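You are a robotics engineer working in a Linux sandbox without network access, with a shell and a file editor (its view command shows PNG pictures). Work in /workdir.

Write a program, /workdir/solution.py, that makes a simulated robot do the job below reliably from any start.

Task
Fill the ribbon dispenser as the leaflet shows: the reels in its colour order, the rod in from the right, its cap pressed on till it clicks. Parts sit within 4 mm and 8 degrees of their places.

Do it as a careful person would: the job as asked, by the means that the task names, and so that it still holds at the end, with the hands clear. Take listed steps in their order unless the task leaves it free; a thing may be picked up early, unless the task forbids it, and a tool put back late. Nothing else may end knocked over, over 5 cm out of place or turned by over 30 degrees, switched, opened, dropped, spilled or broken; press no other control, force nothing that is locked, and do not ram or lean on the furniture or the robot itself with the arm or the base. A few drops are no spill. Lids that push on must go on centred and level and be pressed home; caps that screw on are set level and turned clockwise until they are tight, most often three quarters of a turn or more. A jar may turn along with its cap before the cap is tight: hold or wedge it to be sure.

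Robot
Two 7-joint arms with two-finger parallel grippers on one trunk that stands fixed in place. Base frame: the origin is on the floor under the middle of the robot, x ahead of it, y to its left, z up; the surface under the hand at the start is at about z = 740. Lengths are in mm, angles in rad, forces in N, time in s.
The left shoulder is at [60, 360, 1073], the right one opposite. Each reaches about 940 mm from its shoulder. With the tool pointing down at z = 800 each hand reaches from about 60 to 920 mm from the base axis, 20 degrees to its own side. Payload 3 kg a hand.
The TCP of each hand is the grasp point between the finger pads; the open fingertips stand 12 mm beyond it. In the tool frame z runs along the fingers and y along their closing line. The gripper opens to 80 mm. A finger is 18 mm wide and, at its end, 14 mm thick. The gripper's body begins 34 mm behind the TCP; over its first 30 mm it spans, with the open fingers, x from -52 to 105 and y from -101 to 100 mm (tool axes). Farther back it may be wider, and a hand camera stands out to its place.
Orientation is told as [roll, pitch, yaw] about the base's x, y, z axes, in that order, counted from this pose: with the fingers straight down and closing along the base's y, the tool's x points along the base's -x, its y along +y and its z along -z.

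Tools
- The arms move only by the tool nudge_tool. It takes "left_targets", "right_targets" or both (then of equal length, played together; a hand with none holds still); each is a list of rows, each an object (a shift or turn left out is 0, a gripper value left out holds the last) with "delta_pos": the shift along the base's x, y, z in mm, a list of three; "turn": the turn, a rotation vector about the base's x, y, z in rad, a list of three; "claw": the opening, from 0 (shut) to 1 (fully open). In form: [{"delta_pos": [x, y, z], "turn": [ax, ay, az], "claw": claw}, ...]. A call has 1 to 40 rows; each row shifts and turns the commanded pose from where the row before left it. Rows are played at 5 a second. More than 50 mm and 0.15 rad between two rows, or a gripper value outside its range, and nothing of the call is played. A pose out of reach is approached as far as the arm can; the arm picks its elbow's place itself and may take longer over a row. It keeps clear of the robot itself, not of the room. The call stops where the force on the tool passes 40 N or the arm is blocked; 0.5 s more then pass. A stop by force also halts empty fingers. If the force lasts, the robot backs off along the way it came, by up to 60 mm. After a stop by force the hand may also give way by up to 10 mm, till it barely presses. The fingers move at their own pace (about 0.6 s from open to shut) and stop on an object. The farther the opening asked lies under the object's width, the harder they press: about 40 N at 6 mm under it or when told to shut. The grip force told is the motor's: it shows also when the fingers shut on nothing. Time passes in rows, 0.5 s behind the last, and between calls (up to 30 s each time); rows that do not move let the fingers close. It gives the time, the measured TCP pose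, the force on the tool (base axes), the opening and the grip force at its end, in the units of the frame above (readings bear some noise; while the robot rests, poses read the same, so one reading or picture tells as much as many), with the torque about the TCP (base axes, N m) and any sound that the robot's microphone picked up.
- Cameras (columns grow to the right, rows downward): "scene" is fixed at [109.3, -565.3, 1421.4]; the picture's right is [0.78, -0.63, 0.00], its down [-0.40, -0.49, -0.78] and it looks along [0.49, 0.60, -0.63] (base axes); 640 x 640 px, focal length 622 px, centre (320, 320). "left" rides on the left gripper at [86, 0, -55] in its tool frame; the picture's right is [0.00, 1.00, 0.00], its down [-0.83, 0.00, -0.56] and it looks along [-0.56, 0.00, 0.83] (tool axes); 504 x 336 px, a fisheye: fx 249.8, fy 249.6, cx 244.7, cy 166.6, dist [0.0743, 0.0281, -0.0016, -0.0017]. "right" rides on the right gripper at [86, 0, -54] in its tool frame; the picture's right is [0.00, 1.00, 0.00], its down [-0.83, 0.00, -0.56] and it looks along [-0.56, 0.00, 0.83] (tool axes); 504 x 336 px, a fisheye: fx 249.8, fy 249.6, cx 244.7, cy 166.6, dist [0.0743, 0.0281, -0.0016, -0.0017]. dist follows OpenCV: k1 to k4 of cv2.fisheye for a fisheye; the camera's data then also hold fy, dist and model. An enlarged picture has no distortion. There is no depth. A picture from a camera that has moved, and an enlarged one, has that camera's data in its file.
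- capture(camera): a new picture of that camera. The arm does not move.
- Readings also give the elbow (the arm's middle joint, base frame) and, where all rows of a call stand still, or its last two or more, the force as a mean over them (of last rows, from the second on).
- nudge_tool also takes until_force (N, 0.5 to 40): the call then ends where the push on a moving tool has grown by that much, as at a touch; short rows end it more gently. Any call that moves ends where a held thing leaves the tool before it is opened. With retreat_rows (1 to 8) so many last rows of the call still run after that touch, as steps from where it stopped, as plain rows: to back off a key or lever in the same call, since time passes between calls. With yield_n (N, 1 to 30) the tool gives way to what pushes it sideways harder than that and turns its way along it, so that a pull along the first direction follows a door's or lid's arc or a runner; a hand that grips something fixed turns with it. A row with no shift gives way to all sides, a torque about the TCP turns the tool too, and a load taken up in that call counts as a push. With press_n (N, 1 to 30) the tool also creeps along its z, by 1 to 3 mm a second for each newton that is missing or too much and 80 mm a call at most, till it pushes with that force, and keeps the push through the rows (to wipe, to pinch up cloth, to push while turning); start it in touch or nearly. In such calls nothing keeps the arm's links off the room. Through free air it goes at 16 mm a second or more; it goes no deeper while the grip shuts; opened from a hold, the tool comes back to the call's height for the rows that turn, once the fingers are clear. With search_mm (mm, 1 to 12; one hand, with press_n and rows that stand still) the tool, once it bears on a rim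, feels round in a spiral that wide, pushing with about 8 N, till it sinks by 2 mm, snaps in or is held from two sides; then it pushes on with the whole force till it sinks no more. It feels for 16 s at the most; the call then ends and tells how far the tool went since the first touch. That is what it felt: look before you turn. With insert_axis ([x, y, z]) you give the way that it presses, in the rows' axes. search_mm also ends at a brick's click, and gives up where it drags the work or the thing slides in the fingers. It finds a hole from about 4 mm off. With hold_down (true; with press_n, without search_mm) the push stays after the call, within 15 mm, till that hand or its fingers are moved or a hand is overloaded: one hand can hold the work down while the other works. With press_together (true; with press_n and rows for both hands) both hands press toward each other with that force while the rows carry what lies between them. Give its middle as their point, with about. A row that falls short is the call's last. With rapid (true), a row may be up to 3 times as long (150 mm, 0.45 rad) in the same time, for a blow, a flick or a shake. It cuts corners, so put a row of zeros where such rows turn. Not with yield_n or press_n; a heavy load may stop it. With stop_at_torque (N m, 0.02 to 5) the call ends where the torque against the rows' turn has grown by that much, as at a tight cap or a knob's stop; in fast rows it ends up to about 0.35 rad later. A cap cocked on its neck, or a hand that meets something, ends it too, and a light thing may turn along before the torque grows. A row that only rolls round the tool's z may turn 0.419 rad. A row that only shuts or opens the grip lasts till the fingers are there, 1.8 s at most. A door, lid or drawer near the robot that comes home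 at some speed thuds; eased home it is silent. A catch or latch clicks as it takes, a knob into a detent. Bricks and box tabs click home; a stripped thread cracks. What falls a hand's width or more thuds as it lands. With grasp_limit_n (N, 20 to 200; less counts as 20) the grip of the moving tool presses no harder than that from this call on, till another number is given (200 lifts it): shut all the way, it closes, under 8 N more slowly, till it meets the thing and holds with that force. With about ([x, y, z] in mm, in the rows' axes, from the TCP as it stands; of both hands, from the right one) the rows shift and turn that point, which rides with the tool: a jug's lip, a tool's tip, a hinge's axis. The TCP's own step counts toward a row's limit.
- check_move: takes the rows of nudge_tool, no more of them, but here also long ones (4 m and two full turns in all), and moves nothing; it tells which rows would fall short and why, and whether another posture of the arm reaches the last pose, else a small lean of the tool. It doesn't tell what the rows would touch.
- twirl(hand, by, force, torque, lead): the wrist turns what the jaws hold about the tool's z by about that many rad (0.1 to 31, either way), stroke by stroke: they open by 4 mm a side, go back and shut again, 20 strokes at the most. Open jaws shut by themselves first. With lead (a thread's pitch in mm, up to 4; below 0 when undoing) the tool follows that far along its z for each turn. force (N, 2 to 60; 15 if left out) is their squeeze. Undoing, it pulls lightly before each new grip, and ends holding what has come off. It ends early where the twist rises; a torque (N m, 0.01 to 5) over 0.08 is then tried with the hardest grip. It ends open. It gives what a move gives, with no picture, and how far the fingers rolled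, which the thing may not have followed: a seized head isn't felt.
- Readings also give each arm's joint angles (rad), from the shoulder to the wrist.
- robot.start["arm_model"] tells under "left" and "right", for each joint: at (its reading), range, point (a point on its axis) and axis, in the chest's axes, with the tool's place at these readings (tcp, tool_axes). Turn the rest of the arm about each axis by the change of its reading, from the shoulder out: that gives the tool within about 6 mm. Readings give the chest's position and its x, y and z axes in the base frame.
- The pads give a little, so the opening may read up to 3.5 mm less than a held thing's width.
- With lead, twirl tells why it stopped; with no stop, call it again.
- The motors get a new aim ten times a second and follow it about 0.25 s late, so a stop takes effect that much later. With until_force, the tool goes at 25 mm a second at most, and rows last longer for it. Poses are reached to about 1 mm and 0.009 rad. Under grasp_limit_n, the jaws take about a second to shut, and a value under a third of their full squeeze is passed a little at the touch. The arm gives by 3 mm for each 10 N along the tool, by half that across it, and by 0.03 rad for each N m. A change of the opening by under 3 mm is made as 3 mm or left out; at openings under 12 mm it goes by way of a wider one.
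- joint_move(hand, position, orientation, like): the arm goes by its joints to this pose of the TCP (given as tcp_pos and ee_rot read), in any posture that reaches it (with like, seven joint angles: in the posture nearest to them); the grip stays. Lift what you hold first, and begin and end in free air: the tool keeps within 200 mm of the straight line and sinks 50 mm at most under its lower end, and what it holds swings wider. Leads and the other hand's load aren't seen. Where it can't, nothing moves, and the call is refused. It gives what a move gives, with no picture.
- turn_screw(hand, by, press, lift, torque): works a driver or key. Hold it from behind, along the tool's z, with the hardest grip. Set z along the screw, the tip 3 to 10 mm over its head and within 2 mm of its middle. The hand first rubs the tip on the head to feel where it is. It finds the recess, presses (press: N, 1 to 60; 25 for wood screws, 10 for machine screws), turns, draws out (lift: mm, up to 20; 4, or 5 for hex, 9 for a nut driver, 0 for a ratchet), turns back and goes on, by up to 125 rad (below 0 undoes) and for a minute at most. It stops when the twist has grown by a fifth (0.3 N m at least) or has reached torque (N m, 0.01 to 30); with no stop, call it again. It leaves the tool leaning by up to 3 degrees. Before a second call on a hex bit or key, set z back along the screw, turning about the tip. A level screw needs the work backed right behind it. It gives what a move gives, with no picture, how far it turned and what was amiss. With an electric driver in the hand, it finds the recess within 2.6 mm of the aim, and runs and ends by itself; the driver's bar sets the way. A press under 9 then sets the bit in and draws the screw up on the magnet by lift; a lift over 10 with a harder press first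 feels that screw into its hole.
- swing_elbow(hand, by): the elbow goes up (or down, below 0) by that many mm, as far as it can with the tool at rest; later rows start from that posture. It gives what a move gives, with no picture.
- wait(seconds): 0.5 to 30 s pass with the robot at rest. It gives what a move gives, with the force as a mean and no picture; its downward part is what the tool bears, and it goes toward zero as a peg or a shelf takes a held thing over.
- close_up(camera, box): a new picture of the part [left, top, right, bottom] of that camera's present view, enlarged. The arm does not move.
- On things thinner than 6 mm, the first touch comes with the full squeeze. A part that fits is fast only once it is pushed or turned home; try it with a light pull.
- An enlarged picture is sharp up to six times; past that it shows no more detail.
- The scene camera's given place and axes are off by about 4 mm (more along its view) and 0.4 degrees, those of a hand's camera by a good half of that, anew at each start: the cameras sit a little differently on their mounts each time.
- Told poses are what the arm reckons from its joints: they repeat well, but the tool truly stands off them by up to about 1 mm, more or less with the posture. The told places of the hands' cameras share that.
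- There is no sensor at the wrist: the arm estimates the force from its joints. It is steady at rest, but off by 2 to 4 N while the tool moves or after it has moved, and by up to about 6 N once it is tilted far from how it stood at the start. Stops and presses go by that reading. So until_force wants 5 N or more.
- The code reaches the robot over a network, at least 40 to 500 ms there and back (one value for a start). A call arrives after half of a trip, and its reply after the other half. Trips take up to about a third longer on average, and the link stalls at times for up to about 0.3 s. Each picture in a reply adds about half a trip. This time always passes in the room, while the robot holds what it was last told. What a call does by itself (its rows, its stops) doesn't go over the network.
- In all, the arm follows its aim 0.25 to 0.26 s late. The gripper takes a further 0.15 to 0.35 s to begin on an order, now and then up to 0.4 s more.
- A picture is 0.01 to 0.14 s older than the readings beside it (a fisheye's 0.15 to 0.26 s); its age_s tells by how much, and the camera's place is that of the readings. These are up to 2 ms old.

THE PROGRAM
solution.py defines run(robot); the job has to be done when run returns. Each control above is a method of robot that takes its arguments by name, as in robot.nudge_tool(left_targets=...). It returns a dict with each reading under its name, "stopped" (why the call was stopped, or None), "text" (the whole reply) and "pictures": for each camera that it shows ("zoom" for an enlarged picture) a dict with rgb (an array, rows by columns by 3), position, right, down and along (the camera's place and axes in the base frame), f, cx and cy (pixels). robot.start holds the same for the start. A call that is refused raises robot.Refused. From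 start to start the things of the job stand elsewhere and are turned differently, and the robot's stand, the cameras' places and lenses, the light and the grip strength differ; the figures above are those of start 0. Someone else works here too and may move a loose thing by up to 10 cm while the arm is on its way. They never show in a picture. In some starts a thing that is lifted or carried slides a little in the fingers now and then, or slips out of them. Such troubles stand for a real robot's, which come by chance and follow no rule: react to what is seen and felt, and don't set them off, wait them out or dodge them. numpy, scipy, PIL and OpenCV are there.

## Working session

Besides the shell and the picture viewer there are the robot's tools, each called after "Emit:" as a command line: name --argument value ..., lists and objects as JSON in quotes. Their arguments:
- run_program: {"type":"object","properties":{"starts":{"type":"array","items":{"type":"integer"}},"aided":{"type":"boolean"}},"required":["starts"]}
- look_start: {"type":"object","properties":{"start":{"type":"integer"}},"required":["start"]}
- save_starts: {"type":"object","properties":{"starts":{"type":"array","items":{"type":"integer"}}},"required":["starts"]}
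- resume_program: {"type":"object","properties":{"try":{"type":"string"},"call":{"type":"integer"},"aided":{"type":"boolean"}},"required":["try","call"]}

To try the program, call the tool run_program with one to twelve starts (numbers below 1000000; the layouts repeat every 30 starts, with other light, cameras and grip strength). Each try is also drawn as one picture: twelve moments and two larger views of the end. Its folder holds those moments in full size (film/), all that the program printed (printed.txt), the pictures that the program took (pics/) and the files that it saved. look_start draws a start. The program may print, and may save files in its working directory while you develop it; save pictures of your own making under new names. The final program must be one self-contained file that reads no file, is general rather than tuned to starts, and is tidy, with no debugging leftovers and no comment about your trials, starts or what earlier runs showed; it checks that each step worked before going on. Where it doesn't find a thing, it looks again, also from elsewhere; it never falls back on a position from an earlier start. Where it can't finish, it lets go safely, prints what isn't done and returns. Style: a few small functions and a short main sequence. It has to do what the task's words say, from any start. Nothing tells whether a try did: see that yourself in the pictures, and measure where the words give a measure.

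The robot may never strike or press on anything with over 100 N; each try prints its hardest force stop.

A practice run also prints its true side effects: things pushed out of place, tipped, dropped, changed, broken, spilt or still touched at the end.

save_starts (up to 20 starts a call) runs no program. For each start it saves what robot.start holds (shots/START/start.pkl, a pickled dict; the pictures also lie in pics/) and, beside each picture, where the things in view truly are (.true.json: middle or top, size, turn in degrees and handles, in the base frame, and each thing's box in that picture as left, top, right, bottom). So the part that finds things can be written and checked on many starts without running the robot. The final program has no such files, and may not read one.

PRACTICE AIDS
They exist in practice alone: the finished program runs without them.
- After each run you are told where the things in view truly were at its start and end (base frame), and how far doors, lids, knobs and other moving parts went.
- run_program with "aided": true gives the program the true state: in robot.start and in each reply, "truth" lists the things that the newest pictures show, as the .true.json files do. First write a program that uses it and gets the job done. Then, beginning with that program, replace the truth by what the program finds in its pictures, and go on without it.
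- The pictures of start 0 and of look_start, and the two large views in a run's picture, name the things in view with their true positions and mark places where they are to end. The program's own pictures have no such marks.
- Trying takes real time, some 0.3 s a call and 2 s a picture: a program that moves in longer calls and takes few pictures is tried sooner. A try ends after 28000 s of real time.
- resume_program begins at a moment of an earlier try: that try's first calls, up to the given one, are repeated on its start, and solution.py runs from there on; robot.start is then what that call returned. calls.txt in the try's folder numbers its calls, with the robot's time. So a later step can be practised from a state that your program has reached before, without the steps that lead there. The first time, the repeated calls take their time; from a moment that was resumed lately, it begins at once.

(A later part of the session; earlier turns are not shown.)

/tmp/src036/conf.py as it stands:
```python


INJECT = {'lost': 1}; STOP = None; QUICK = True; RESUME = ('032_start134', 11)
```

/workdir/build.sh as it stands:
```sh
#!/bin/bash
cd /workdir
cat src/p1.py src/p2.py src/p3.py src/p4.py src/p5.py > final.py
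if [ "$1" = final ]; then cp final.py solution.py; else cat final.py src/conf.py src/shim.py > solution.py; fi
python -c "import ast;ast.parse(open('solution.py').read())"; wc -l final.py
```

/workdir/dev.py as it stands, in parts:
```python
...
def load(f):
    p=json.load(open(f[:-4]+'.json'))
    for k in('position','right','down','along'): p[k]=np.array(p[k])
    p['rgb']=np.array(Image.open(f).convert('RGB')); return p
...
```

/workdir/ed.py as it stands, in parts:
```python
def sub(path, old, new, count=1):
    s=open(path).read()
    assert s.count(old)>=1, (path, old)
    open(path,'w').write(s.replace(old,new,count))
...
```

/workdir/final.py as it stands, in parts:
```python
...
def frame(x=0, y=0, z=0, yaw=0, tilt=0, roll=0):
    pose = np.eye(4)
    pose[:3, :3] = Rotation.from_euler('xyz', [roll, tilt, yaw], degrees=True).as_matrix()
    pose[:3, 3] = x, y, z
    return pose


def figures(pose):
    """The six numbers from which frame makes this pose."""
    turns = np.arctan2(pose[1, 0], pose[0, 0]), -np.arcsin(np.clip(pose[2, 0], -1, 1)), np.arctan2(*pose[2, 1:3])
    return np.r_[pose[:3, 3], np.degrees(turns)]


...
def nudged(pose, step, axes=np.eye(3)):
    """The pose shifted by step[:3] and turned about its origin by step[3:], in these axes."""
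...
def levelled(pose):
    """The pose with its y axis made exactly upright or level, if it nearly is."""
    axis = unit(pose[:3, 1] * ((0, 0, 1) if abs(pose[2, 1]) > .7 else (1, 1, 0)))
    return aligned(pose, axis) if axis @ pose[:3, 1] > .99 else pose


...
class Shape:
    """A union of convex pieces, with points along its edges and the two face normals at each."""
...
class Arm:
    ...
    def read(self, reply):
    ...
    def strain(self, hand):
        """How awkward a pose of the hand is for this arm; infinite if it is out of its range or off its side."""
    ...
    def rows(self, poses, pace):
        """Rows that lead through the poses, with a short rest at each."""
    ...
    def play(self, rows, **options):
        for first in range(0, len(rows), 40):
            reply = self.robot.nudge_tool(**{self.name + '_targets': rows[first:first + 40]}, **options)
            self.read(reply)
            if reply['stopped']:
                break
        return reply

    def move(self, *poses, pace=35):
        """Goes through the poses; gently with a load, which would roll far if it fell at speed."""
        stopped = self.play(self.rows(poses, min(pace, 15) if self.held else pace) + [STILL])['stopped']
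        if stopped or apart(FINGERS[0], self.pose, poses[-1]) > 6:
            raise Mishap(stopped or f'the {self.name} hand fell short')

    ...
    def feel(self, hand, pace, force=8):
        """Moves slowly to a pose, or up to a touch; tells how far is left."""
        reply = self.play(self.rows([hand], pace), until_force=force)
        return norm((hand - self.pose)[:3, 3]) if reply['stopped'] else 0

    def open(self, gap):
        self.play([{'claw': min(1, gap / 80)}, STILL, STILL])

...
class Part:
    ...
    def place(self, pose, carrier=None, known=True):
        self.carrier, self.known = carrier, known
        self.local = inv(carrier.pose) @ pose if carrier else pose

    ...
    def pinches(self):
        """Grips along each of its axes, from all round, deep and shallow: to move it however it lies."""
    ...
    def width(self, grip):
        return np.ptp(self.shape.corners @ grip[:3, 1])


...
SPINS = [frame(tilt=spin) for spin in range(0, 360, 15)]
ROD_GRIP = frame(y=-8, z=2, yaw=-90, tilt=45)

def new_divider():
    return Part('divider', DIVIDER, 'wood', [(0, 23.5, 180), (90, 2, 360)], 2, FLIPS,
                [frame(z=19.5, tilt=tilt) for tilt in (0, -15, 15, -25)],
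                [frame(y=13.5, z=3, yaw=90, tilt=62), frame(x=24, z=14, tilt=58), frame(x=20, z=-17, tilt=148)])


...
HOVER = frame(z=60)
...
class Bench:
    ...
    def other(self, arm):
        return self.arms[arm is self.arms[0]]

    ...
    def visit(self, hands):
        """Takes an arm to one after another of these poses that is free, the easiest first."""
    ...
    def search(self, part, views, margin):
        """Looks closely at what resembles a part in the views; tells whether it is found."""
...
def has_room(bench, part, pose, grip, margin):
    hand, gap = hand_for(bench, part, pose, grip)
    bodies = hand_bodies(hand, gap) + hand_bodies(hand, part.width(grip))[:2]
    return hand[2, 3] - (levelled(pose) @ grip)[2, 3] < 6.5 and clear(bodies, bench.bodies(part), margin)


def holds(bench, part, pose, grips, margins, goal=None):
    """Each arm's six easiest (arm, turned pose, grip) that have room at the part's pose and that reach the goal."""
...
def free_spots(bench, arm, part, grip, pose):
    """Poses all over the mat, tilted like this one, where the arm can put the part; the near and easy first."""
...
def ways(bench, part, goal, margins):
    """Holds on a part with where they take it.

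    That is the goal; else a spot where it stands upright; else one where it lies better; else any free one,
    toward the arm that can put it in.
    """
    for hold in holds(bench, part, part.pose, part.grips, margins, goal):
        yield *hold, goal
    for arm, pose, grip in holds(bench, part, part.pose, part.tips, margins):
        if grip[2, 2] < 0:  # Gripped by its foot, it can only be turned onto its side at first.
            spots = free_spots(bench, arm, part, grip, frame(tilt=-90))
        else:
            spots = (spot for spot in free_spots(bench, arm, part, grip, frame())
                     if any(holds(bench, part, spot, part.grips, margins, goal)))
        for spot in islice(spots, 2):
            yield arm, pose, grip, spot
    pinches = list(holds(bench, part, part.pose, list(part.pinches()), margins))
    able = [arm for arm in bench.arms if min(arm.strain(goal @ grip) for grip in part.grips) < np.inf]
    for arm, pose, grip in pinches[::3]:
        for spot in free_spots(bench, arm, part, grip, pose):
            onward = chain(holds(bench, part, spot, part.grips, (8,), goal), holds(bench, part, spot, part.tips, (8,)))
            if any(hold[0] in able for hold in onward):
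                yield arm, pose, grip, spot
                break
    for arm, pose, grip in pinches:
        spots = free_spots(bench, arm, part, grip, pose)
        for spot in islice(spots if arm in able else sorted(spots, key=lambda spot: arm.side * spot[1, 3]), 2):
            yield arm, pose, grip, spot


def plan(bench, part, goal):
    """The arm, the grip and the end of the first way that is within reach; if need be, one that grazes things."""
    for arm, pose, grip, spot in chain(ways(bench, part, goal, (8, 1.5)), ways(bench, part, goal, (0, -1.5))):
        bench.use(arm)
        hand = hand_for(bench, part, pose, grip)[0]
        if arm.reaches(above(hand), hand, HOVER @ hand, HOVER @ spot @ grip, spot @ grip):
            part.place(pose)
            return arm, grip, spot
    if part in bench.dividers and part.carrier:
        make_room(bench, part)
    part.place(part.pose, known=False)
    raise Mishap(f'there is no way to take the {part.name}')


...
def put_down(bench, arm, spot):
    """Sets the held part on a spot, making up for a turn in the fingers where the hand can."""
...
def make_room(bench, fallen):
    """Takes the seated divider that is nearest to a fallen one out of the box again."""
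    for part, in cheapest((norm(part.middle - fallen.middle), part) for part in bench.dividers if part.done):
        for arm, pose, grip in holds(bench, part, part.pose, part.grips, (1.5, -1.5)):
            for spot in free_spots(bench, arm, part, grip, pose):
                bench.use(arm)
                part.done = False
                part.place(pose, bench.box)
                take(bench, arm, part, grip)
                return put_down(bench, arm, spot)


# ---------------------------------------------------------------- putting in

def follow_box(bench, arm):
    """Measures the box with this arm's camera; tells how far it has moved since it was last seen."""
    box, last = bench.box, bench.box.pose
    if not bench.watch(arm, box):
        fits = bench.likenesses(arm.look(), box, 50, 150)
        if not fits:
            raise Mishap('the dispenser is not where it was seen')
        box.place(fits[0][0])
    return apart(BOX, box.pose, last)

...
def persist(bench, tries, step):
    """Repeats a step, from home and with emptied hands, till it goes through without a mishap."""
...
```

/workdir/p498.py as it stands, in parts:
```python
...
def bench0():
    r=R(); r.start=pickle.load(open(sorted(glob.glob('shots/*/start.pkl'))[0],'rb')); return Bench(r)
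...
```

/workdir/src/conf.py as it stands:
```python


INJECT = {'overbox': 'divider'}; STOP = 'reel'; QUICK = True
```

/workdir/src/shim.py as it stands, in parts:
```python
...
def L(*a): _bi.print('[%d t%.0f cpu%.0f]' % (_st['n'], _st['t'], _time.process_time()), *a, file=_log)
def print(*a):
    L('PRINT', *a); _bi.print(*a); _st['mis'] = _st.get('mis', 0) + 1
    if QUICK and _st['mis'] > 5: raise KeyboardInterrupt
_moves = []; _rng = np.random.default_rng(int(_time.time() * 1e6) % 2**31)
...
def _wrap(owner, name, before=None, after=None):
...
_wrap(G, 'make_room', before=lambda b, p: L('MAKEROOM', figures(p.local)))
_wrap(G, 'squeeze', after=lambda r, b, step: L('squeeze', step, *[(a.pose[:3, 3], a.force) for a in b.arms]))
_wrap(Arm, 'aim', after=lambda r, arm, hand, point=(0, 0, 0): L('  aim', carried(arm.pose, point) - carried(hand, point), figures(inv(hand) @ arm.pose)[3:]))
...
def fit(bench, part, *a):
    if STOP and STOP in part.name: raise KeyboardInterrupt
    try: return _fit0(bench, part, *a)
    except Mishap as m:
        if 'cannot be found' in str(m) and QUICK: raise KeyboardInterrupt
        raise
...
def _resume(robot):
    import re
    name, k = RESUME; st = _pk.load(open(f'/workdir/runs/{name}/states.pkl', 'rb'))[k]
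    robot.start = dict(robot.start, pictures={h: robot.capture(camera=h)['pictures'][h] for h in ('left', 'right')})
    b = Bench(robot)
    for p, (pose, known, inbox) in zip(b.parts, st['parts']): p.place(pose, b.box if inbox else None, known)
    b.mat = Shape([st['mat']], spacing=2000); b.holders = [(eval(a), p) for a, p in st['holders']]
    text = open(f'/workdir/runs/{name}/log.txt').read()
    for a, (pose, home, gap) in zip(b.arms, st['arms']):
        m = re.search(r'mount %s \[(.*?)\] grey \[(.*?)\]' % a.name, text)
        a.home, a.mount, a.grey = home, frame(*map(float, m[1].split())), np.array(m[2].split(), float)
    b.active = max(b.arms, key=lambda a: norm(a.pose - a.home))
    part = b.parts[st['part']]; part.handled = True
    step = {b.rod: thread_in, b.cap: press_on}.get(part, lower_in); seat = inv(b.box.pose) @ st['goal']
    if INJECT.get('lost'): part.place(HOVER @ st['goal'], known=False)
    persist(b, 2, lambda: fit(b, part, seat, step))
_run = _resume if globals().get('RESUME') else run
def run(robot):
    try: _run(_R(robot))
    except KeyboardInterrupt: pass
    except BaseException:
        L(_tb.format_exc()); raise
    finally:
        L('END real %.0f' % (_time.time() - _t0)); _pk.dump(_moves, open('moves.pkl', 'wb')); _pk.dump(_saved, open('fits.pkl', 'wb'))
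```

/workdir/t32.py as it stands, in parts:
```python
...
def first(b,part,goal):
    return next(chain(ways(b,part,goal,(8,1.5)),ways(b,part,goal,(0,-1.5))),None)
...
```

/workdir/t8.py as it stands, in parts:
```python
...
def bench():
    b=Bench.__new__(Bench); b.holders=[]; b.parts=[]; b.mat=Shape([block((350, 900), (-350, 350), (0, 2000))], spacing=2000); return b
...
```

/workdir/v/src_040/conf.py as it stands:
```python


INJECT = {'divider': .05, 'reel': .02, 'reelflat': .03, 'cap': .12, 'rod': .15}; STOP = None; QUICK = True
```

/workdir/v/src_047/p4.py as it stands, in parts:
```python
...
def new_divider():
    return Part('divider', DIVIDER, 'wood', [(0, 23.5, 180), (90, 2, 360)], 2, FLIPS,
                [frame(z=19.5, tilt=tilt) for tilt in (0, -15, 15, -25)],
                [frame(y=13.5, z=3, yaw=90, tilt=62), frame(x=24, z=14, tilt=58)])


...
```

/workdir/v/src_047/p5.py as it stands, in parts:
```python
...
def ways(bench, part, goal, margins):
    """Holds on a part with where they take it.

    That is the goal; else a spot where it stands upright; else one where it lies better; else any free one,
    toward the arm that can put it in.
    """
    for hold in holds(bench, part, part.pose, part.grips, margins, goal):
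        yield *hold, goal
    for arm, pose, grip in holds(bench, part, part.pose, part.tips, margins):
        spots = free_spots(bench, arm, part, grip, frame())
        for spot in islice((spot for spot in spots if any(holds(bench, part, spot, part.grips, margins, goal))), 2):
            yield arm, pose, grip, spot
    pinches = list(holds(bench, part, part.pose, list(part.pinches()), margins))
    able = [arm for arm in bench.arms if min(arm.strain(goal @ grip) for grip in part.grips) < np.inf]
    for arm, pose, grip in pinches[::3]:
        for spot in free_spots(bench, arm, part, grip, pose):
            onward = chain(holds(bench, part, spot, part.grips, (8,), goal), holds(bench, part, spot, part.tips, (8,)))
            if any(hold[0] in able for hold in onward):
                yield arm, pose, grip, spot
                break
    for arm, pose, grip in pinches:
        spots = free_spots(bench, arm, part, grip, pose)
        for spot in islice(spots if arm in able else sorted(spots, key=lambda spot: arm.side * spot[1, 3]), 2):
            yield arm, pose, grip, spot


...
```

```bash
cd /workdir && python3 - <<'E'
import glob,re
tot=0;rows=[]
for f in sorted(glob.glob('runs/*/log.txt')):
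    t=open(f).read().split('\n'); run=f.split('/')[1]
    if int(run[:3])<25: continue
    tot+=1; inj=False
    for i,l in enumerate(t):
        if 'INJECT' in l: inj=True
        m=re.search(r'PRINT Mishap: the (.*) slipped',l)
        if m:
            if not inj:
                nx=[x for x in t[i:] if 'FALLEN' in x][:1]
                p=re.search(r'FALLEN (\w+) \[(.*?)\]',nx[0]) if nx else None
                rows.append((m[1].split()[-1],run,p[1][0] if p else '', [round(float(v)) for v in p[2].split()[:3]] if p else None))
            inj=False
print(tot,'logs')
for k in ('divider','reel','rod','cap'):
    r=[x for x in rows if x[0]==k]; print(k,len(r),'in box:',[x[1:] for x in r if x[3] and abs(x[3][0])<40 and abs(x[3][1])<76])
E
for s in 18 22 1; do echo "=== $s"; grep -E "INJECT|FALLEN|PLAN|MAKEROOM|PRINT|SEATED|took|force" runs/049_start$s/log.txt | cut -c1-200 | sed 's/  */ /g; s/ cpu[0-9]*//' | awk 'NR>2 && NR<24'; done
```

```text
75 logs
divider 7 in box: []
reel 8 in box: []
rod 0 in box: []
cap 0 in box: []
=== 18
[118 t186] INJECT divider row 4 of 12 hand in box frame [-47.8 41.8 109.1]
[120 t192] PRINT Mishap: the divider slipped from the fingers
[147 t232] FALLEN True [-137.3 41.3 24. -179.7 -0.1 179.6] err [ 1.4 -0.9 1.7] (y-90.0 t180)
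[150 t265] PLAN divider right hand [353.4 15. 789.8 0.3 -31.9 0. ] to [388.5 5.3 800. -60. 58. 0. ] regrasp w 4
[160 t284] took divider gap 3.8 [350.8 15.5 791.8 0.6 -29.8 -0.2]
[165 t301] nudge_tool ['right_targets'] stopped in row 15 (right hand): the force on the tool changed by as much as was asked; the commanded pose now ('right', [389.8, 3.3, 801.7], [-0.6, -0.6,
[171 t311] PLAN divider right hand [388.3 5.5 800.9 -60. 57.9 0. ] to [388.5 5.3 800. -60. 58. 0. ] regrasp w 4
[178 t326] took divider gap 3.8 [388. 5.6 800.1 -59.7 58.6 0.2]
[182 t333] nudge_tool ['right_targets'] stopped in row 16 (right hand): the force on the tool changed by as much as was asked; the commanded pose now ('right', [389.2, 5.3, 800.6], [0.1, 0.1, -
[186 t336] PLAN divider right hand [389.4 4.3 800. -59.8 58.9 0. ] to [388.5 5.3 800. -60. 58. 0. ] regrasp w 4
[197 t353] took divider gap 3.8 [388.9 3.9 799.5 -59.9 58.4 0.1]
[201 t360] nudge_tool ['right_targets'] stopped in row 16 (right hand): the force on the tool changed by as much as was asked; the commanded pose now ('right', [389.4, 5.2, 799.7], [0.2, -0.4, 
[205 t363] PLAN divider right hand [388.2 4.4 800. -60.3 58.9 -0. ] to [388.5 5.3 800. -60. 58. 0. ] regrasp w 4
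[213 t376] took divider gap 3.8 [388.7 4.4 800.1 -60.1 58.8 0.4]
[217 t383] nudge_tool ['right_targets'] stopped in row 16 (right hand): the force on the tool changed by as much as was asked; the commanded pose now ('right', [388.7, 3.8, 800.4], [-1.3, -0.3,
[221 t386] PLAN divider right hand [389. 3.5 800. -60.1 58.8 0. ] to [388.5 5.3 800. -60. 58. 0. ] regrasp w 4
[231 t402] took divider gap 3.8 [389.2 3.3 800.4 -60.4 58.5 0. ]
[235 t409] nudge_tool ['right_targets'] stopped in row 16 (right hand): the force on the tool changed by as much as was asked; the commanded pose now ('right', [389.1, 5.4, 800.7], [0.0, -1.4, 
[237 t412] PRINT Mishap: the divider does not come to its place
[245 t424] PLAN divider right hand [388.2 4.6 800.7 -59.8 57.9 0. ] to [388.5 5.3 800. -60. 58. 0. ] regrasp w 4
[252 t438] took divider gap 3.8 [389.5 4.2 799.9 -59.8 58.9 0. ]
=== 22
[125 t223] INJECT divider row 7 of 12 hand in box frame [-10.2 42.1 109. ]
[127 t230] PRINT Mishap: the divider slipped from the fingers
[151 t271] FALLEN True [-16.5 7.8 22.5 8.9 24.8 93.2] err [-0.7 -0.9 0.7] (y180.0 t93)
[152 t271] PLAN divider left hand [666.3 27.6 790. 7.1 -5.2 2.9] to [593. 35.5 783.3 7.1 -5.2 2.9] regrasp w 47
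[162 t319] took divider gap 46.2 [665.4 28.2 790.2 6.5 -5.5 3. ]
[170 t332] PLAN divider left hand [618.9 39.9 761.3 7.9 0. -0. ] to [600. 60. 756.1 -22.1 0. -0. ] regrasp w 47
[182 t353] took divider gap 45.9 [619.1 39.3 761.1 8.2 0.1 0.1]
[186 t363] nudge_tool ['left_targets'] stopped in row 16 (left hand): the force on the tool changed by as much as was asked; the commanded pose now l ('left', [599.7, 60.0, 760.9], [-0.2, 1.3, 2
[192 t372] PLAN divider right hand [598.4 56.9 764.5 68.1 -28. -0. ] to [ 660. -273.5 774.5 -90. 62. 0. ] regrasp w 64
[203 t395] PRINT Mishap: the fingers missed the divider
[237 t448] FALLEN True [-114.5 108. 2.1 158.8 -0.1 -90.5] err [-0.2 -0.9 0.2] (y-99.0 t90)
[238 t448] PLAN divider left hand [589.6 117. 763.2 68.8 -15. 0. ] to [583. 97.4 757.9 8.8 -15. 0. ] regrasp w 64
[251 t497] nudge_tool ['left_targets'] stopped in row 1 (left hand): the force on the tool passed its limit at 40 N (the readings are from after the ('left', [587.7, 116.9, 764.5], [-0.8, 0.9, 
[252 t498] PRINT Mishap: the fingers missed the divider
[260 t512] PLAN divider left hand [611.7 125.2 763.2 -23.8 15. 0. ] to [604.8 89.1 757.5 -23.8 15. 0. ] regrasp w 47
[268 t529] took divider gap 45.9 [611.8 124.7 763.5 -23.6 15.4 -0.1]
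[270 t532] PRINT Mishap: the divider slipped from the fingers
[297 t577] FALLEN True [-126.3 103.2 2.4 144.7 -0. -90.4] err [-0.6 -1.2 0.6] (y-113.0 t90)
[298 t577] PLAN divider left hand [574.2 115.8 763.2 54. -15. 0. ] to [564.2 93. 757.9 24. -15. 0. ] regrasp w 64
[307 t623] PRINT Mishap: the fingers missed the divider
[315 t636] PLAN divider left hand [577.1 119.3 763.2 60.9 -15. 0. ] to [562.8 99.7 757.9 0.9 -15. 0. ] regrasp w 64
=== 1
[121 t221] INJECT divider row 7 of 12 hand in box frame [ -0.7 42.2 109.1]
[123 t228] PRINT Mishap: the divider slipped from the fingers
[150 t274] FALLEN True [ -0. 41.2 29.6 -179.4 -0.7 0.3] err [-0.2 1.6 1.1] (y-90.0 t0)
[150 t274] SEATED divider [-0.5 41.2 29.5 -0. -0. 0. ] apart 0.0
[151 t274] PLAN divider left hand [484.8 272.1 792.4 0.2 -0. 0. ] to [609.4 90.2 797.4 0.2 -0. 0. ] final w 4
[161 t324] took divider gap 3.5 [484.2 272.2 792.8 0.5 -0. 0.1]
[163 t329] INJECT divider row 7 of 12 hand in box frame [-11.5 14.2 109.1]
[165 t337] PRINT Mishap: the divider slipped from the fingers
[194 t390] FALLEN True [-10.8 -20.3 19.1 8.2 21.2 92.5] err [ 0.5 0. -0.2] (y-180.0 t93)
[194 t390] MAKEROOM [-10.8 -20.3 19.1 8.2 21.2 92.5]
[209 t447] took divider gap 3.8 [609.3 117.8 798.1 0.1 0.1 0.2]
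[213 t457] nudge_tool ['left_targets'] stopped in row 15 (left hand): the force on the tool changed by as much as was asked; the commanded pose now l ('left', [599.9, 199.4, 794.3], [-0.2, -0.2,
[215 t461] PRINT Mishap: there is no way to take the divider
[244 t513] FALLEN True [-10.8 -20.2 19.3 8.5 21.1 92.4] err [ 0.5 -0.4 0. ] (y180.0 t93)
[244 t513] MAKEROOM [-10.8 -20.2 19.3 8.5 21.1 92.4]
[244 t513] PRINT Mishap: there is no way to take the divider
[273 t590] FALLEN True [ -10.9 -18.6 20. -171.7 -21.1 -92.5] err [ 0.4 -0.3 -0.1] (y180.0 t93)
[273 t590] MAKEROOM [ -10.9 -18.6 20. -171.7 -21.1 -92.5]
[273 t590] PRINT Mishap: there is no way to take the divider
[305 t701] FALLEN True [ -11.2 -19.2 21.4 -171.1 -21.7 -93.3] err [-0.1 -0.8 1.3] (y180.0 t93)
[305 t701] MAKEROOM [ -11.2 -19.2 21.4 -171.1 -21.7 -93.3]
```

```bash
cd /workdir && echo "== 18"; awk -F'[][ ]' '$2>=330' runs/049_start18/log.txt | grep -vE "aim|untwist|locate|MISHAP| grip |release|watch .* ok .* dispenser" | cut -c1-215 | sed 's/  */ /g; s/ cpu[0-9]*//; s/the force on the tool//; s/changed by as much as was asked.*//' | tail -n 34 | head -n 26; echo "== 22"; awk -F'[][ ]' '($2>=190 && $2<=203) || ($2>=238 && $2<=252)' runs/049_start22/log.txt | grep -vE "untwist|locate|MISHAP" | cut -c1-300 | sed 's/  */ /g; s/ cpu[0-9]*//'; python3 - <<'E'
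import pickle
for m in pickle.load(open('runs/049_start22/moves.pkl','rb')):
    if m[0] in (201,202,203,249,250,251,252): print(m[0],m[1],len(m[2]),m[2][0] if 'claw' in m[2][0] else '',m[3],m[4],m[7],m[8])
E
```

```text
== 18
[425 t706] feel left 0.0 [-0.2 0.1 -0.7] F [2.2 0.3 0. ]
[427 t709] took divider gap 3.6 [393.7 -4.8 810.6 -59.8 4.9 0.3]
[431 t720] hold pic 431 divider wood q 0.79 at [511.8 14.8 836.9 0.5 -3. -0.1] moved 2.9 err [ 7.8 -0.2 9.9] (y-90.0 t95)
[433 t726] nudge_tool ['left_targets'] stopped in row 20 (left hand):  
[433 t726] feel left 9.0 [ 0.1 -0.8 9. ] F [ 2. -0.1 0.2]
[436 t728] hold pic 436 divider wood q 0.75 at [510.4 15.5 839.8 -0.5 -3.2 -0.4] moved 3.0 err [ 8.4 -1.5 11.8] (y-90.0 t92)
[441 t738] nudge_tool ['left_targets'] stopped in row 19 (left hand):  
[441 t738] feel left 7.7 [0.3 0.3 7.7] F [ 2.1 0.5 -0.3]
[444 t741] hold pic 444 divider wood q 0.81 at [510. 15.5 836.3 0.8 1. -0.3] moved 1.5 err [10. -0.5 10.3] (y-89.0 t88)
[449 t750] nudge_tool ['left_targets'] stopped in row 16 (left hand):  
[449 t750] feel left 19.5 [ 0.5 0. 19.5] F [ 1. 1.6 -0.9]
[449 t750] PRINT Mishap: the divider does not go in
[450 t754] PRINT While putting down: the left hand fell short
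[451 t755] nudge_tool ['left_targets'] stopped in row 3 (left hand):  
[451 t755] feel left 75.2 [-0.7 -0.2 75.2] F [ 1.6 -1.1 1.6]
[460 t768] watch left ok pic 460 divider wood q 0.52 0.69 0.56 0.50 at [492. 100.3 790.3 -1.4 -0.1 0.6] moved 18.9 err [ 6. -1.7 -2.7] (y-91.0 t52)
[461 t768] PLAN divider left hand [492. 100.3 809.8 -1.4 -0.1 0. ] to [509.4 15.3 797.7 0.3 -0. 0. ] final w 4
[464 t772] watch left ok pic 464 divider wood q 0.72 0.65 0.64 0.63 at [489.9 99.9 792.5 -2.1 1.4 -0.5] moved 3.3 err [ 3.9 -2.1 -0.5] (y-91.0 t52)
[469 t781] feel left 0.0 [ 0.7 -0.6 2.4] F [1.6 1.8 4.3]
[474 t787] nudge_tool ['left_targets'] stopped in row 2 (left hand):  passed its limit at 40 N (the readings are from after the ('left', [492.0, 100.1, 814.4], [0.7, -1.1, 0.0], 3.6)
[474 t787] took divider gap 3.6 [492. 100.1 814.4 -2.2 0.9 -0.4]
[477 t794] watch left FAIL pic 477 dispenser white q 0.32 0.38 0.34 0.31 at [480.8 -16.4 749.3 -1.6 0. 0. ] moved 19.0 err [ -1.2 -58.4 1.3] (y-92.0 t0)
[478 t794] search pic 478 dispenser white q 0.91 0.91 0.91 0.91 at [482.5 40.8 748.7 -1.8 0. 0. ] moved 18.2 err [ 0.5 -1.2 0.7] (y-92.0 t0)
[481 t798] hold pic 481 divider wood q 0.70 at [482.5 80.7 843.1 -2.2 2.8 -0.6] moved 5.8 err [ 3.5 -1.3 4.1] (y-92.0 t55)
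[483 t804] nudge_tool ['left_targets'] stopped in row 18 (left hand):  
[483 t804] feel left 5.4 [ 0.3 -0.1 5.4] F [ 1.8 -0.3 -1.5]
== 22
[192 t372] PLAN divider right hand [598.4 56.9 764.5 68.1 -28. -0. ] to [ 660. -273.5 774.5 -90. 62. 0. ] regrasp w 64
[195 t380] watch right ok pic 195 divider wood q 0.95 at [600.5 59.6 750.2 -21.6 -0. 90.1] moved 1.0 err [-0.5 -0.4 0.2] (y-100.0 t90)
[199 t386] aim [-0.6 0.3 0.8] [-0.2 -0.2 0. ]
[200 t389] feel left 0.0 [-0. 0.6 -0.8] F [-0.9 1.5 2.8]
[201 t390] aim [0.2 0.1 0.1] [ 0.2 -0.1 0.1]
[203 t395] PRINT Mishap: the fingers missed the divider
[238 t448] PLAN divider left hand [589.6 117. 763.2 68.8 -15. 0. ] to [583. 97.4 757.9 8.8 -15. 0. ] regrasp w 64
[241 t480] watch left ok pic 241 divider wood q 0.96 at [595. 133.1 750.8 159. 0. -90.1] moved 0.8 err [-1. -0.9 0.8] (y-99.0 t90)
[245 t486] aim [-0.3 -0.2 0.3] [-0.3 0.1 0. ]
[246 t490] feel left 0.0 [-0.1 -0.3 0.7] F [-0.7 -1.2 3.7]
[250 t495] aim [-0.8 0.4 0.4] [ 0.2 -0.4 0. ]
[251 t497] nudge_tool ['left_targets'] stopped in row 1 (left hand): the force on the tool passed its limit at 40 N (the readings are from after the ('left', [587.7, 116.9, 764.5], [-0.8, 0.9, 2.2], 0.0)
[252 t498] PRINT Mishap: the fingers missed the divider
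201 right 3  [599.6, 56.9, 764.2] [0.0, -0.491, 1.197] [-1.0, 1.2, 2.5] 80.0
202 right 4 {'claw': 0} [599.7, 56.9, 764.2] [0.0, -0.491, 1.197] [-1.1, 1.3, 2.5] 0.0
203 right 3 {'claw': np.float64(0.9875)} [599.7, 56.9, 764.2] [0.0, -0.491, 1.197] [-1.1, 1.4, 2.5] 78.7
249 left 3  [588.8, 116.7, 763.6] [-0.001, -0.269, 1.208] [0.2, 1.6, 2.3] 78.7
250 left 3  [588.0, 117.4, 763.6] [-0.001, -0.269, 1.208] [-0.5, 1.2, 1.4] 78.7
251 left 4 {'claw': 0} [587.7, 116.9, 764.5] [0.004, -0.269, 1.203] [-0.8, 0.9, 2.2] 0.0
252 left 3 {'claw': np.float64(0.9875)} [588.2, 116.6, 764.5] [0.004, -0.269, 1.203] [1.2, 0.6, 1.7] 79.4
```

```bash
cd /workdir && python3 - <<'E'
import glob,re,pickle
import numpy as np
for f in sorted(glob.glob('runs/*/log.txt')):
    run=f.split('/')[1]
    if int(run[:3])<25: continue
    t=open(f).read().split('\n'); pl=None
    for l in t:
        m=re.search(r'PLAN divider (\w+) hand \[(.*?)\].* w (\d+)',l)
        if 'PLAN' in l: pl=m if m and int(m[3])>40 and float(m[2].split()[2])<772 else None
        if pl and ('took divider' in l or 'fingers missed' in l and 'PRINT' in l):
            h=[round(float(v)) for v in pl[2].split()]
            print(run.replace('start',''),pl[1][0],h[0],h[2],'t',h[4],'r',h[5],'w',pl[3],'OK' if 'took' in l else 'MISS',end=' | '); pl=None
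E
```

```text
029_111 l 505 761 t 0 r 0 w 47 OK | 029_111 l 581 761 t 0 r 0 w 47 OK | 029_111 l 580 761 t 0 r 0 w 47 OK | 029_111 l 580 761 t 0 r 0 w 47 OK | 029_111 l 581 761 t 0 r 0 w 47 OK | 029_111 l 579 761 t 0 r 0 w 47 OK | 029_111 l 580 761 t 0 r 0 w 47 OK | 029_111 l 580 761 t 0 r 0 w 47 OK | 029_111 l 580 761 t 0 r 0 w 47 OK | 029_111 l 580 761 t 0 r 0 w 47 OK | 029_111 l 580 761 t 0 r 0 w 47 OK | 029_111 l 580 761 t 0 r 0 w 47 OK | 029_111 l 580 761 t 0 r 0 w 47 OK | 029_111 l 580 761 t 0 r 0 w 47 OK | 029_111 l 580 761 t 0 r 0 w 47 OK | 029_111 l 580 761 t 0 r 0 w 47 OK | 029_111 l 581 761 t 0 r 0 w 47 OK | 029_111 l 580 761 t 0 r 0 w 47 OK | 029_111 l 580 761 t 0 r 0 w 47 OK | 029_111 l 580 761 t 0 r 0 w 47 OK | 029_111 l 581 761 t 0 r 0 w 47 OK | 029_111 l 579 761 t 0 r 0 w 47 OK | 029_111 l 580 761 t 0 r 0 w 47 OK | 029_111 l 580 761 t 0 r 0 w 47 OK | 029_111 l 580 761 t 0 r 0 w 47 OK | 029_124 l 463 764 t -28 r 0 w 64 OK | 032_134 r 406 764 t -28 r 0 w 64 OK | 032_171 l 493 761 t 0 r 0 w 64 OK | 032_171 r 482 765 t -28 r 0 w 64 OK | 041_322 l 594 770 t 15 r 0 w 64 OK | 041_322 l 577 765 t -28 r 0 w 64 OK | 042_332 l 568 761 t 0 r 0 w 47 OK | 042_332 r 558 764 t -28 r 0 w 64 OK | 048_21 r 484 771 t 11 r 10 w 47 OK | 048_21 r 558 764 t -28 r 0 w 64 OK | 048_27 l 458 765 t -28 r 0 w 64 OK | 048_3 r 589 761 t 0 r 0 w 47 OK | 048_3 l 578 764 t -28 r 0 w 64 OK | 049_0 r 546 761 t 0 r 0 w 47 OK | 049_0 r 602 764 t -28 r 0 w 64 OK | 049_22 l 619 761 t 0 r 0 w 47 OK | 049_22 r 598 764 t -28 r 0 w 64 MISS | 049_22 l 590 763 t -15 r 0 w 64 MISS | 049_22 l 612 763 t 15 r 0 w 47 OK | 049_22 l 574 763 t -15 r 0 w 64 MISS | 049_22 l 577 763 t -15 r 0 w 64 OK | 
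```

```bash
cd /workdir && awk -F'[][ ]' '$2>=165 && $2<=172 || $2>=380 && $2<=425' runs/049_start18/log.txt | grep -E "watch|PLAN|hold|FALLEN" | cut -c1-215 | sed 's/  */ /g; s/ cpu[0-9]*//'; cat > p18.py <<'E'
import sys; sys.argv=sys.argv[:1]
exec(open('p498.py').read().split("if __name__")[0])
def state(run,k):
    st=pickle.load(open(f'runs/{run}/states.pkl','rb'))[k]; b=bench0()
    for p,(pose,known,inbox) in zip(b.parts,st['parts']): p.place(pose,b.box if inbox else None,known)
    b.mat=Shape([st['mat']],spacing=2000); b.holders=[(eval(a),p) for a,p in st['holders']]
    for a,(pose,home,gap) in zip(b.arms,st['arms']): a.pose,a.home,a.gap=pose,home,gap
    for d in b.dividers: d.done=d.carrier is b.box and d is not b.parts[st['part']]
    return b,b.parts[st['part']],st['goal']
if __name__=='__main__':
    b,p,goal=state('049_start18',2); print(figures(p.pose))
    for t in levelled(p.pose)@p.turns:
        for g in p.tips: print(figures(t@g),[round(a.strain(t@g),1) for a in b.arms],has_room(b,p,t,g,1.5))
    b,p,goal=state('049_start1',3); print(figures(p.local))
    rows=[]
    for g in p.pinches():
        t=levelled(p.pose)
        if min(a.strain(t@g) for a in b.arms)<np.inf and has_room(b,p,t,g,-8):
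            rows.append((max(m for m in (-8,-6,-4,-3,-2,-1.5,0,1.5,8) if has_room(b,p,t,g,m)),round(p.width(g)),figures(inv(b.box.pose)@t@g)))
    for r in sorted(rows,key=lambda r:-r[0])[:6]: print(r)
E
python3 p18.py
```

```text
[168 t304] watch right ok pic 168 divider wood q 0.94 at [ 379.8 20.2 780.9 -174.3 -89.9 114.3] moved 0.9 err [ 0.8 -0.8 0.9] (y-150.0 t90)
[171 t311] PLAN divider right hand [388.3 5.5 800.9 -60. 57.9 0. ] to [388.5 5.3 800. -60. 58. 0. ] regrasp w 4
[381 t637] watch right ok pic 381 divider wood q 0.95 at [379.8 19.5 780.3 -31. -89.1 -29.3] moved 0.7 err [-0.2 -0.5 0.3] (y-150.0 t90)
[390 t651] hold pic 390 divider wood q 0.96 at [380. 20.2 800. -22.3 -89.9 -37.9] moved 0.5 err [ 0. -0.8 0. ] (y-150.0 t91)
[395 t659] watch right ok pic 395 divider wood q 0.96 at [380.3 20.1 780.1 -75.8 -89.1 16.1] moved 0.6 err [0.3 0.1 0.1] (y-150.0 t90)
[396 t659] PLAN divider right hand [389. 5.1 799.8 -59.7 58.9 0. ] to [388.5 5.3 800. -60. 58. 0. ] regrasp w 4
[399 t662] watch right ok pic 399 divider wood q 0.96 at [380.2 19.9 780.1 -67.8 -89.2 8.1] moved 0.3 err [ 0.2 -0.1 0.1] (y-150.0 t90)
[411 t680] hold pic 411 divider wood q 0.47 0.79 at [379.4 20.1 786.9 -59.5 -81.3 -0.4] moved 13.4 err [-2.6 5.1 -1.1] (y-150.0 t106)
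[416 t688] watch right ok pic 416 divider wood q 0.43 0.79 0.51 0.42 at [394.8 -4.9 787.1 -59.7 0. 1.1] moved 15.7 err [ 4.8 -7.9 7.1] (y-150.0 t90)
[419 t693] PLAN divider left hand [394.8 -4.9 806.6 -59.7 0. 0. ] to [510.1 15.3 797.7 0.1 -0. 0. ] final w 4
[422 t700] watch left ok pic 422 divider wood q 0.74 at [393.1 -3.5 790.7 -60.2 4.6 0. ] moved 5.4 err [ 3.1 -6.5 10.7] (y-150.0 t90)
[ 379.79   20.22  780.91 -174.31  -89.86  114.31]
[389.98  29.57 780.91 -31.99  -0.05 -90.03] [inf, inf] False
[372.77  32.36 804.9  -59.99 -32.06   0.  ] [np.float64(3.7), inf] True
[388.28   5.52 800.93 -59.99  57.94   0.  ] [np.float64(3.3), np.float64(3.1)] True
[366.6   16.07 780.91 -87.99  -0.05  90.03] [inf, inf] False
[ 372.8    32.32  756.9   -59.99   31.94 -180.  ] [inf, inf] False
[ 388.3     5.48  760.93  -59.99  -58.06 -180.  ] [inf, inf] False
[-10.85 -20.19  19.3    8.53  21.12  92.41]
(-4, 47, array([ -8.66, -20.12,  24.92,   8.53,  21.12,   2.41]))
(-4, 47, array([-14.61, -20.55,  15.44,   7.31,  -8.85,   2.27]))
(-6, 47, array([-11.56, -20.21,  17.47,   8.53,  21.12,   2.41]))
(-6, 47, array([-41.29, -24.96,  36.35,   6.67, -23.84,   2.46]))
(-6, 47, array([-42.82, -25.12,  35.26,   5.85, -38.82,   2.89]))
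(-8, 47, array([-21.26, -21.89,  26.71,   7.9 ,   6.14,   2.26]))
```

```bash
cd /workdir && cat > e52.py <<'E'
from ed import sub
sub('src/p4.py',", frame(x=24, z=14, tilt=58), frame(x=20, z=-17, tilt=148)])",", frame(x=24, z=14, tilt=58)])")
sub('src/p4.py',"ROD_GRIP = frame(y=-8, z=2, yaw=-90, tilt=45)","ROD_GRIP, FOOT_GRIP = frame(y=-8, z=2, yaw=-90, tilt=45), frame(x=20, z=-17, tilt=148)")
sub('src/p5.py','''        if grip[2, 2] < 0:  # Gripped by its foot, it can only be turned onto its side at first.
            spots = free_spots(bench, arm, part, grip, frame(tilt=-90))
        else:
            spots = (spot for spot in free_spots(bench, arm, part, grip, frame())
                     if any(holds(bench, part, spot, part.grips, margins, goal)))
        for spot in islice(spots, 2):
            yield arm, pose, grip, spot
''','''        spots = free_spots(bench, arm, part, grip, frame())
        for spot in islice((spot for spot in spots if any(holds(bench, part, spot, part.grips, margins, goal))), 2):
            yield arm, pose, grip, spot
    if part in bench.dividers and part.pose[2, 2] < -.9:  # Upside down, it is turned onto its side first.
        for arm, pose, grip in holds(bench, part, part.pose, [FOOT_GRIP], margins):
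            for spot in islice(free_spots(bench, arm, part, grip, frame(tilt=-90)), 2):
                yield arm, pose, grip, spot
''')
sub('src/p5.py','''        make_room(bench, part)
''','''        (make_room if any(other.done for other in bench.dividers) else slide_to_middle)(bench, part)
''')
sub('src/p5.py','''                return put_down(bench, arm, spot)


''','''                return put_down(bench, arm, spot)


def slide_to_middle(bench, fallen):
    """Draws a divider that lies in the empty box away from the end walls, under the shut fingertips."""
    x, y, z = fallen.local[:3, 3]
    for arm in islice(bench.visit([bench.box.pose @ HOVER @ frame(x, y, z + 14, yaw) for yaw in (90, -90)]), 1):
        arm.open(0)
        arm.feel(frame(z=-5) @ inv(HOVER) @ arm.pose, 2, 6)
        arm.play(arm.rows([nudged(arm.pose, -y * bench.box.pose[:3, 1])], 2), press_n=8)
        arm.move(HOVER @ arm.pose)


''')
sub('src/shim.py',"_wrap(G, 'squeeze'","_wrap(G, 'slide_to_middle', before=lambda b, p: L('SLIDE', figures(p.local)))\n_wrap(G, 'squeeze'")
sub('src/shim.py',"    part = b.parts[st['part']]; part.handled = True\n","    part = b.parts[st['part']]; part.handled = True\n    for d in b.dividers: d.done = d.carrier is b.box and d is not part\n")
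sub('src/shim.py',"persist(b, 2, lambda: fit(b, part, seat, step))","persist(b, 5, lambda: fit(b, part, seat, step))")
E
python3 e52.py; python3 - <<'E'
import pickle,numpy as np
for s in 4,25,1,28,10:
    S=pickle.load(open(f'/workdir/runs/049_start{s}/states.pkl','rb'))
    print(s,[(k,x['n']) for k,x in enumerate(S)])
E
grep -E "FALLEN|MAKEROOM|PLAN|missed" runs/049_start25/log.txt runs/049_start28/log.txt runs/049_start10/log.txt -h | grep -v MISHAP | cut -c1-170 | sed 's/  */ /g; s/ cpu[0-9]*//' | awk '!/MAKEROOM/' | tail -42 | grep -B2 -A1 missed
printf "\n\nINJECT = {}; STOP = None; QUICK = True; RESUME = ('049_start4', 1)\n" > src/conf.py; ./build.sh; awk 'length>120' final.py
```

```text
4 [(0, 104), (1, 150), (2, 179), (3, 208), (4, 237), (5, 266)]
25 [(0, 107), (1, 165), (2, 208), (3, 234), (4, 260), (5, 286)]
1 [(0, 108), (1, 150), (2, 194), (3, 244), (4, 273), (5, 305), (6, 337)]
28 [(0, 108), (1, 150), (2, 171), (3, 191), (4, 213), (5, 257), (6, 300), (7, 345), (8, 374), (9, 403)]
10 [(0, 102), (1, 146), (2, 170), (3, 189), (4, 204), (5, 220), (6, 244), (7, 261), (8, 290), (9, 314), (10, 358), (11, 377), (12, 396), (13, 438), (14, 467), (15, 513), (16, 564), (17, 611), (18, 656), (19, 685)]
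[257 t458] FALLEN True [ 4.8 28.5 35.1 88.5 -62.7 91.4] err [0.2 0.2 1.1] (y-90.0 t90)
[258 t458] PLAN divider right hand [515.6 -83.2 817.5 89.7 -2.7 0.6] to [ 531.5 -267.2 811. -30.3 -2.7 0.6] regrasp w 47
[266 t497] PRINT Mishap: the fingers missed the divider
[300 t544] FALLEN True [ -1. -6.1 8.8 -83.1 -0.3 -90.3] err [ 0.4 -0.9 1.2] (y168.0 t90)
--
[513 t1056] FALLEN True [ -1.1 0.3 35.7 90. -62.1 90. ] err [ 0.7 -0.6 1.6] (y-90.0 t90)
[516 t1061] PLAN divider left hand [558.7 89.3 817.8 89.7 -2.1 -0. ] to [472. 33. 810.5 -30.3 -2.1 -0. ] regrasp w 47
[528 t1086] PRINT Mishap: the fingers missed the divider
[564 t1148] FALLEN True [ -1.7 -22.4 6.9 -92.7 -0.3 -89.1] err [ 0.5 0.1 -0.6] (y161.0 t90)
1301 final.py
```

Emit:
resume_program --try "049_start4" --call 150 --aided true

```text
start 4: the program ran to its end; ended at 460 s after 108 calls; force stops 0; side effects: none; picture: runs/050_start4/film.png
truly, at the start (base frame, mm): divider middle [435.0, 305.0, 771.0], turned -90.0 degrees; divider middle [435.0, 263.0, 771.0], turned -90.0 degrees; divider middle [435.0, 221.0, 771.0], turned -90.0 degrees; divider middle [435.0, 179.0, 771.0], turned -90.0 degrees; ribbon reel middle [635.0, -245.0, 758.0], turned -90.0 degrees; ribbon reel middle [625.0, 195.0, 758.0], turned -90.0 degrees; ribbon reel middle [535.0, 285.0, 758.0], turned -90.0 degrees; ribbon reel middle [605.0, -102.0, 758.0], turned 38.0 degrees; ribbon reel middle [625.0, 295.0, 758.0], turned -90.0 degrees; wooden rod middle [435.0, -173.0, 764.0], turned -86.0 degrees; end cap middle [389.0, -23.0, 757.0], turned -177.0 degrees; ribbon dispenser middle [560.0, 25.0, 775.0], turned -90.0 degrees; ribbon dispenser board middle [520.0, 25.0, 752.0], turned -90.0 degrees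; ribbon dispenser leaflet middle [810.0, -39.0, 873.0], turned -85.0 degrees
truly, at the end (base frame, mm): divider middle [435.0, 305.0, 771.0], turned -90.0 degrees; divider middle [435.0, 263.0, 771.0], turned -90.0 degrees; divider middle [435.0, 221.0, 771.0], turned -90.0 degrees; divider middle [559.0, 66.0, 777.0], turned 90.0 degrees; ribbon reel middle [635.0, -245.0, 758.0], turned -90.0 degrees; ribbon reel middle [625.0, 195.0, 758.0], turned -90.0 degrees; ribbon reel middle [535.0, 285.0, 758.0], turned -90.0 degrees; ribbon reel middle [605.0, -102.0, 758.0], turned 38.0 degrees; ribbon reel middle [625.0, 295.0, 758.0], turned -90.0 degrees; wooden rod middle [435.0, -173.0, 764.0], turned -86.0 degrees; end cap middle [389.0, -23.0, 757.0], turned -177.0 degrees; ribbon dispenser middle [559.0, 25.0, 775.0], turned -90.0 degrees; ribbon dispenser board middle [520.0, 25.0, 752.0], turned -90.0 degrees; ribbon dispenser leaflet middle [810.0, -39.0, 873.0], turned -85.0 degrees
Mishap: there is no way to take the divider
```

```bash
cd /workdir && grep -E "FALLEN|PLAN|SLIDE|PRINT|SEATED|took|feel" runs/050_start4/log.txt | cut -c1-170 | sed 's/  */ /g; s/ cpu[0-9]*//' | head -12; printf "\n\nINJECT = {}; STOP = None; QUICK = True; RESUME = ('049_start1', 3)\n" > src/conf.py; ./build.sh
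```

```text
[8 t242] SLIDE [-1.9 15.9 8.1 98.5 -0. 90. ]
[12 t257] feel left 4.2 [ 0.2 -0.3 4.2] F [1.3 0.6 1.6]
[14 t260] PRINT Mishap: there is no way to take the divider
[43 t308] FALLEN True [-1.4 2.3 8.2 99.1 0.2 90.3] err [-0.3 0.3 0.9] (y37.0 t90)
[46 t342] PLAN divider left hand [557.5 27.1 767.3 9. 0. -0. ] to [439.6 38.8 756.1 69. 0. -0. ] regrasp w 64
[54 t357] feel left 0.0 [-0.4 0.1 1.2] F [0.8 1. 2.6]
[59 t363] took divider gap 63.0 [557.6 25.9 767.7 8.4 0.1 0. ]
[63 t376] feel left 6.6 [ 0.5 -0.3 6.5] F [0.8 2. 1.8]
[67 t379] PLAN divider left hand [ 441.7 42.7 765.3 -111.3 -28. -0. ] to [ 433.2 108.3 774.5 -120. 62. 0. ] regrasp w 64
[75 t398] feel left 0.0 [-0.2 0.1 0.6] F [-0.1 1.2 1. ]
[77 t401] took divider gap 62.8 [ 441.3 42.8 764.4 -111.6 -28.3 -0.2]
[82 t416] feel left 6.6 [-0.4 -0.2 6.6] F [ 2.8 1. -0.3]
1301 final.py
```

Emit:
resume_program --try "049_start1" --call 244 --aided true

```text
start 1: the program ran to its end; ended at 929 s after 169 calls; force stops 0; side effects: none; picture: runs/051_start1/film.png
truly, at the start (base frame, mm): divider middle [485.0, 355.0, 771.0], turned -90.0 degrees; divider middle [485.0, 313.0, 771.0], turned -90.0 degrees; divider middle [485.0, 271.0, 771.0], turned -90.0 degrees; divider middle [485.0, 229.0, 771.0], turned -90.0 degrees; ribbon reel middle [646.0, -183.0, 758.0], turned 111.0 degrees; ribbon reel middle [681.0, 266.0, 758.0], turned -109.0 degrees; ribbon reel middle [549.0, 420.0, 758.0], turned 140.0 degrees; ribbon reel middle [642.0, -84.0, 758.0], turned 57.0 degrees; ribbon reel middle [682.0, 358.0, 758.0], turned -151.0 degrees; wooden rod middle [485.0, -123.0, 764.0], turned -87.0 degrees; end cap middle [466.0, 96.0, 757.0], turned -112.0 degrees; ribbon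 dispenser middle [610.0, 75.0, 775.0], turned -90.0 degrees; ribbon dispenser board middle [570.0, 75.0, 752.0], turned -90.0 degrees; ribbon dispenser leaflet middle [890.0, 29.0, 873.0], turned -95.0 degrees
truly, at the end (base frame, mm): divider middle [485.0, 355.0, 771.0], turned -90.0 degrees; divider middle [485.0, 313.0, 771.0], turned -90.0 degrees; divider middle [609.0, 93.0, 777.0], turned -90.0 degrees; divider middle [600.0, 199.0, 771.0], turned -90.0 degrees; ribbon reel middle [646.0, -183.0, 758.0], turned 111.0 degrees; ribbon reel middle [681.0, 266.0, 758.0], turned -109.0 degrees; ribbon reel middle [549.0, 420.0, 758.0], turned 140.0 degrees; ribbon reel middle [642.0, -84.0, 758.0], turned 57.0 degrees; ribbon reel middle [682.0, 358.0, 758.0], turned -151.0 degrees; wooden rod middle [485.0, -123.0, 764.0], turned -86.0 degrees; end cap middle [466.0, 96.0, 757.0], turned -112.0 degrees; ribbon dispenser middle [609.0, 79.0, 775.0], turned -90.0 degrees; ribbon dispenser board middle [570.0, 75.0, 752.0], turned -90.0 degrees; ribbon dispenser leaflet middle [890.0, 29.0, 873.0], turned -95.0 degrees
Mishap: there is no way to take the divider
Mishap: there is no way to take the divider
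```

```bash
cd /workdir && grep -E "FALLEN|SLIDE|PRINT|SEATED" runs/051_start1/log.txt | cut -c1-170 | sed 's/  */ /g; s/ cpu[0-9]*//' | head -8; sed -i "s/_st\['mis'\] > 5/_st['mis'] > 8/" src/shim.py; printf "\n\nINJECT = {'overbox': 'divider'}; STOP = 'reel'; QUICK = True\n" > src/conf.py; ./build.sh; cp -r src v/src_052
```

```text
[6 t519] SLIDE [-11.5 -19.2 21.3 8.9 21.8 93.3]
[12 t541] PRINT Mishap: there is no way to take the divider
[41 t594] FALLEN True [ -5.4 -7.6 18.9 -172. -19.7 -92.4] err [-0.2 0.1 -0.2] (y180.0 t92)
[41 t594] SLIDE [ -5.4 -7.6 18.9 -172. -19.7 -92.4]
[47 t645] PRINT Mishap: there is no way to take the divider
[79 t734] FALLEN True [ -0.8 -2.9 17.3 -172.6 -17.8 90.8] err [ 2.1 -0.1 -1.6] (y180.0 t92)
[169 t927] SEATED divider [-0.5 13.7 29.5 0. -0. 0. ] apart 0.0
1301 final.py
```

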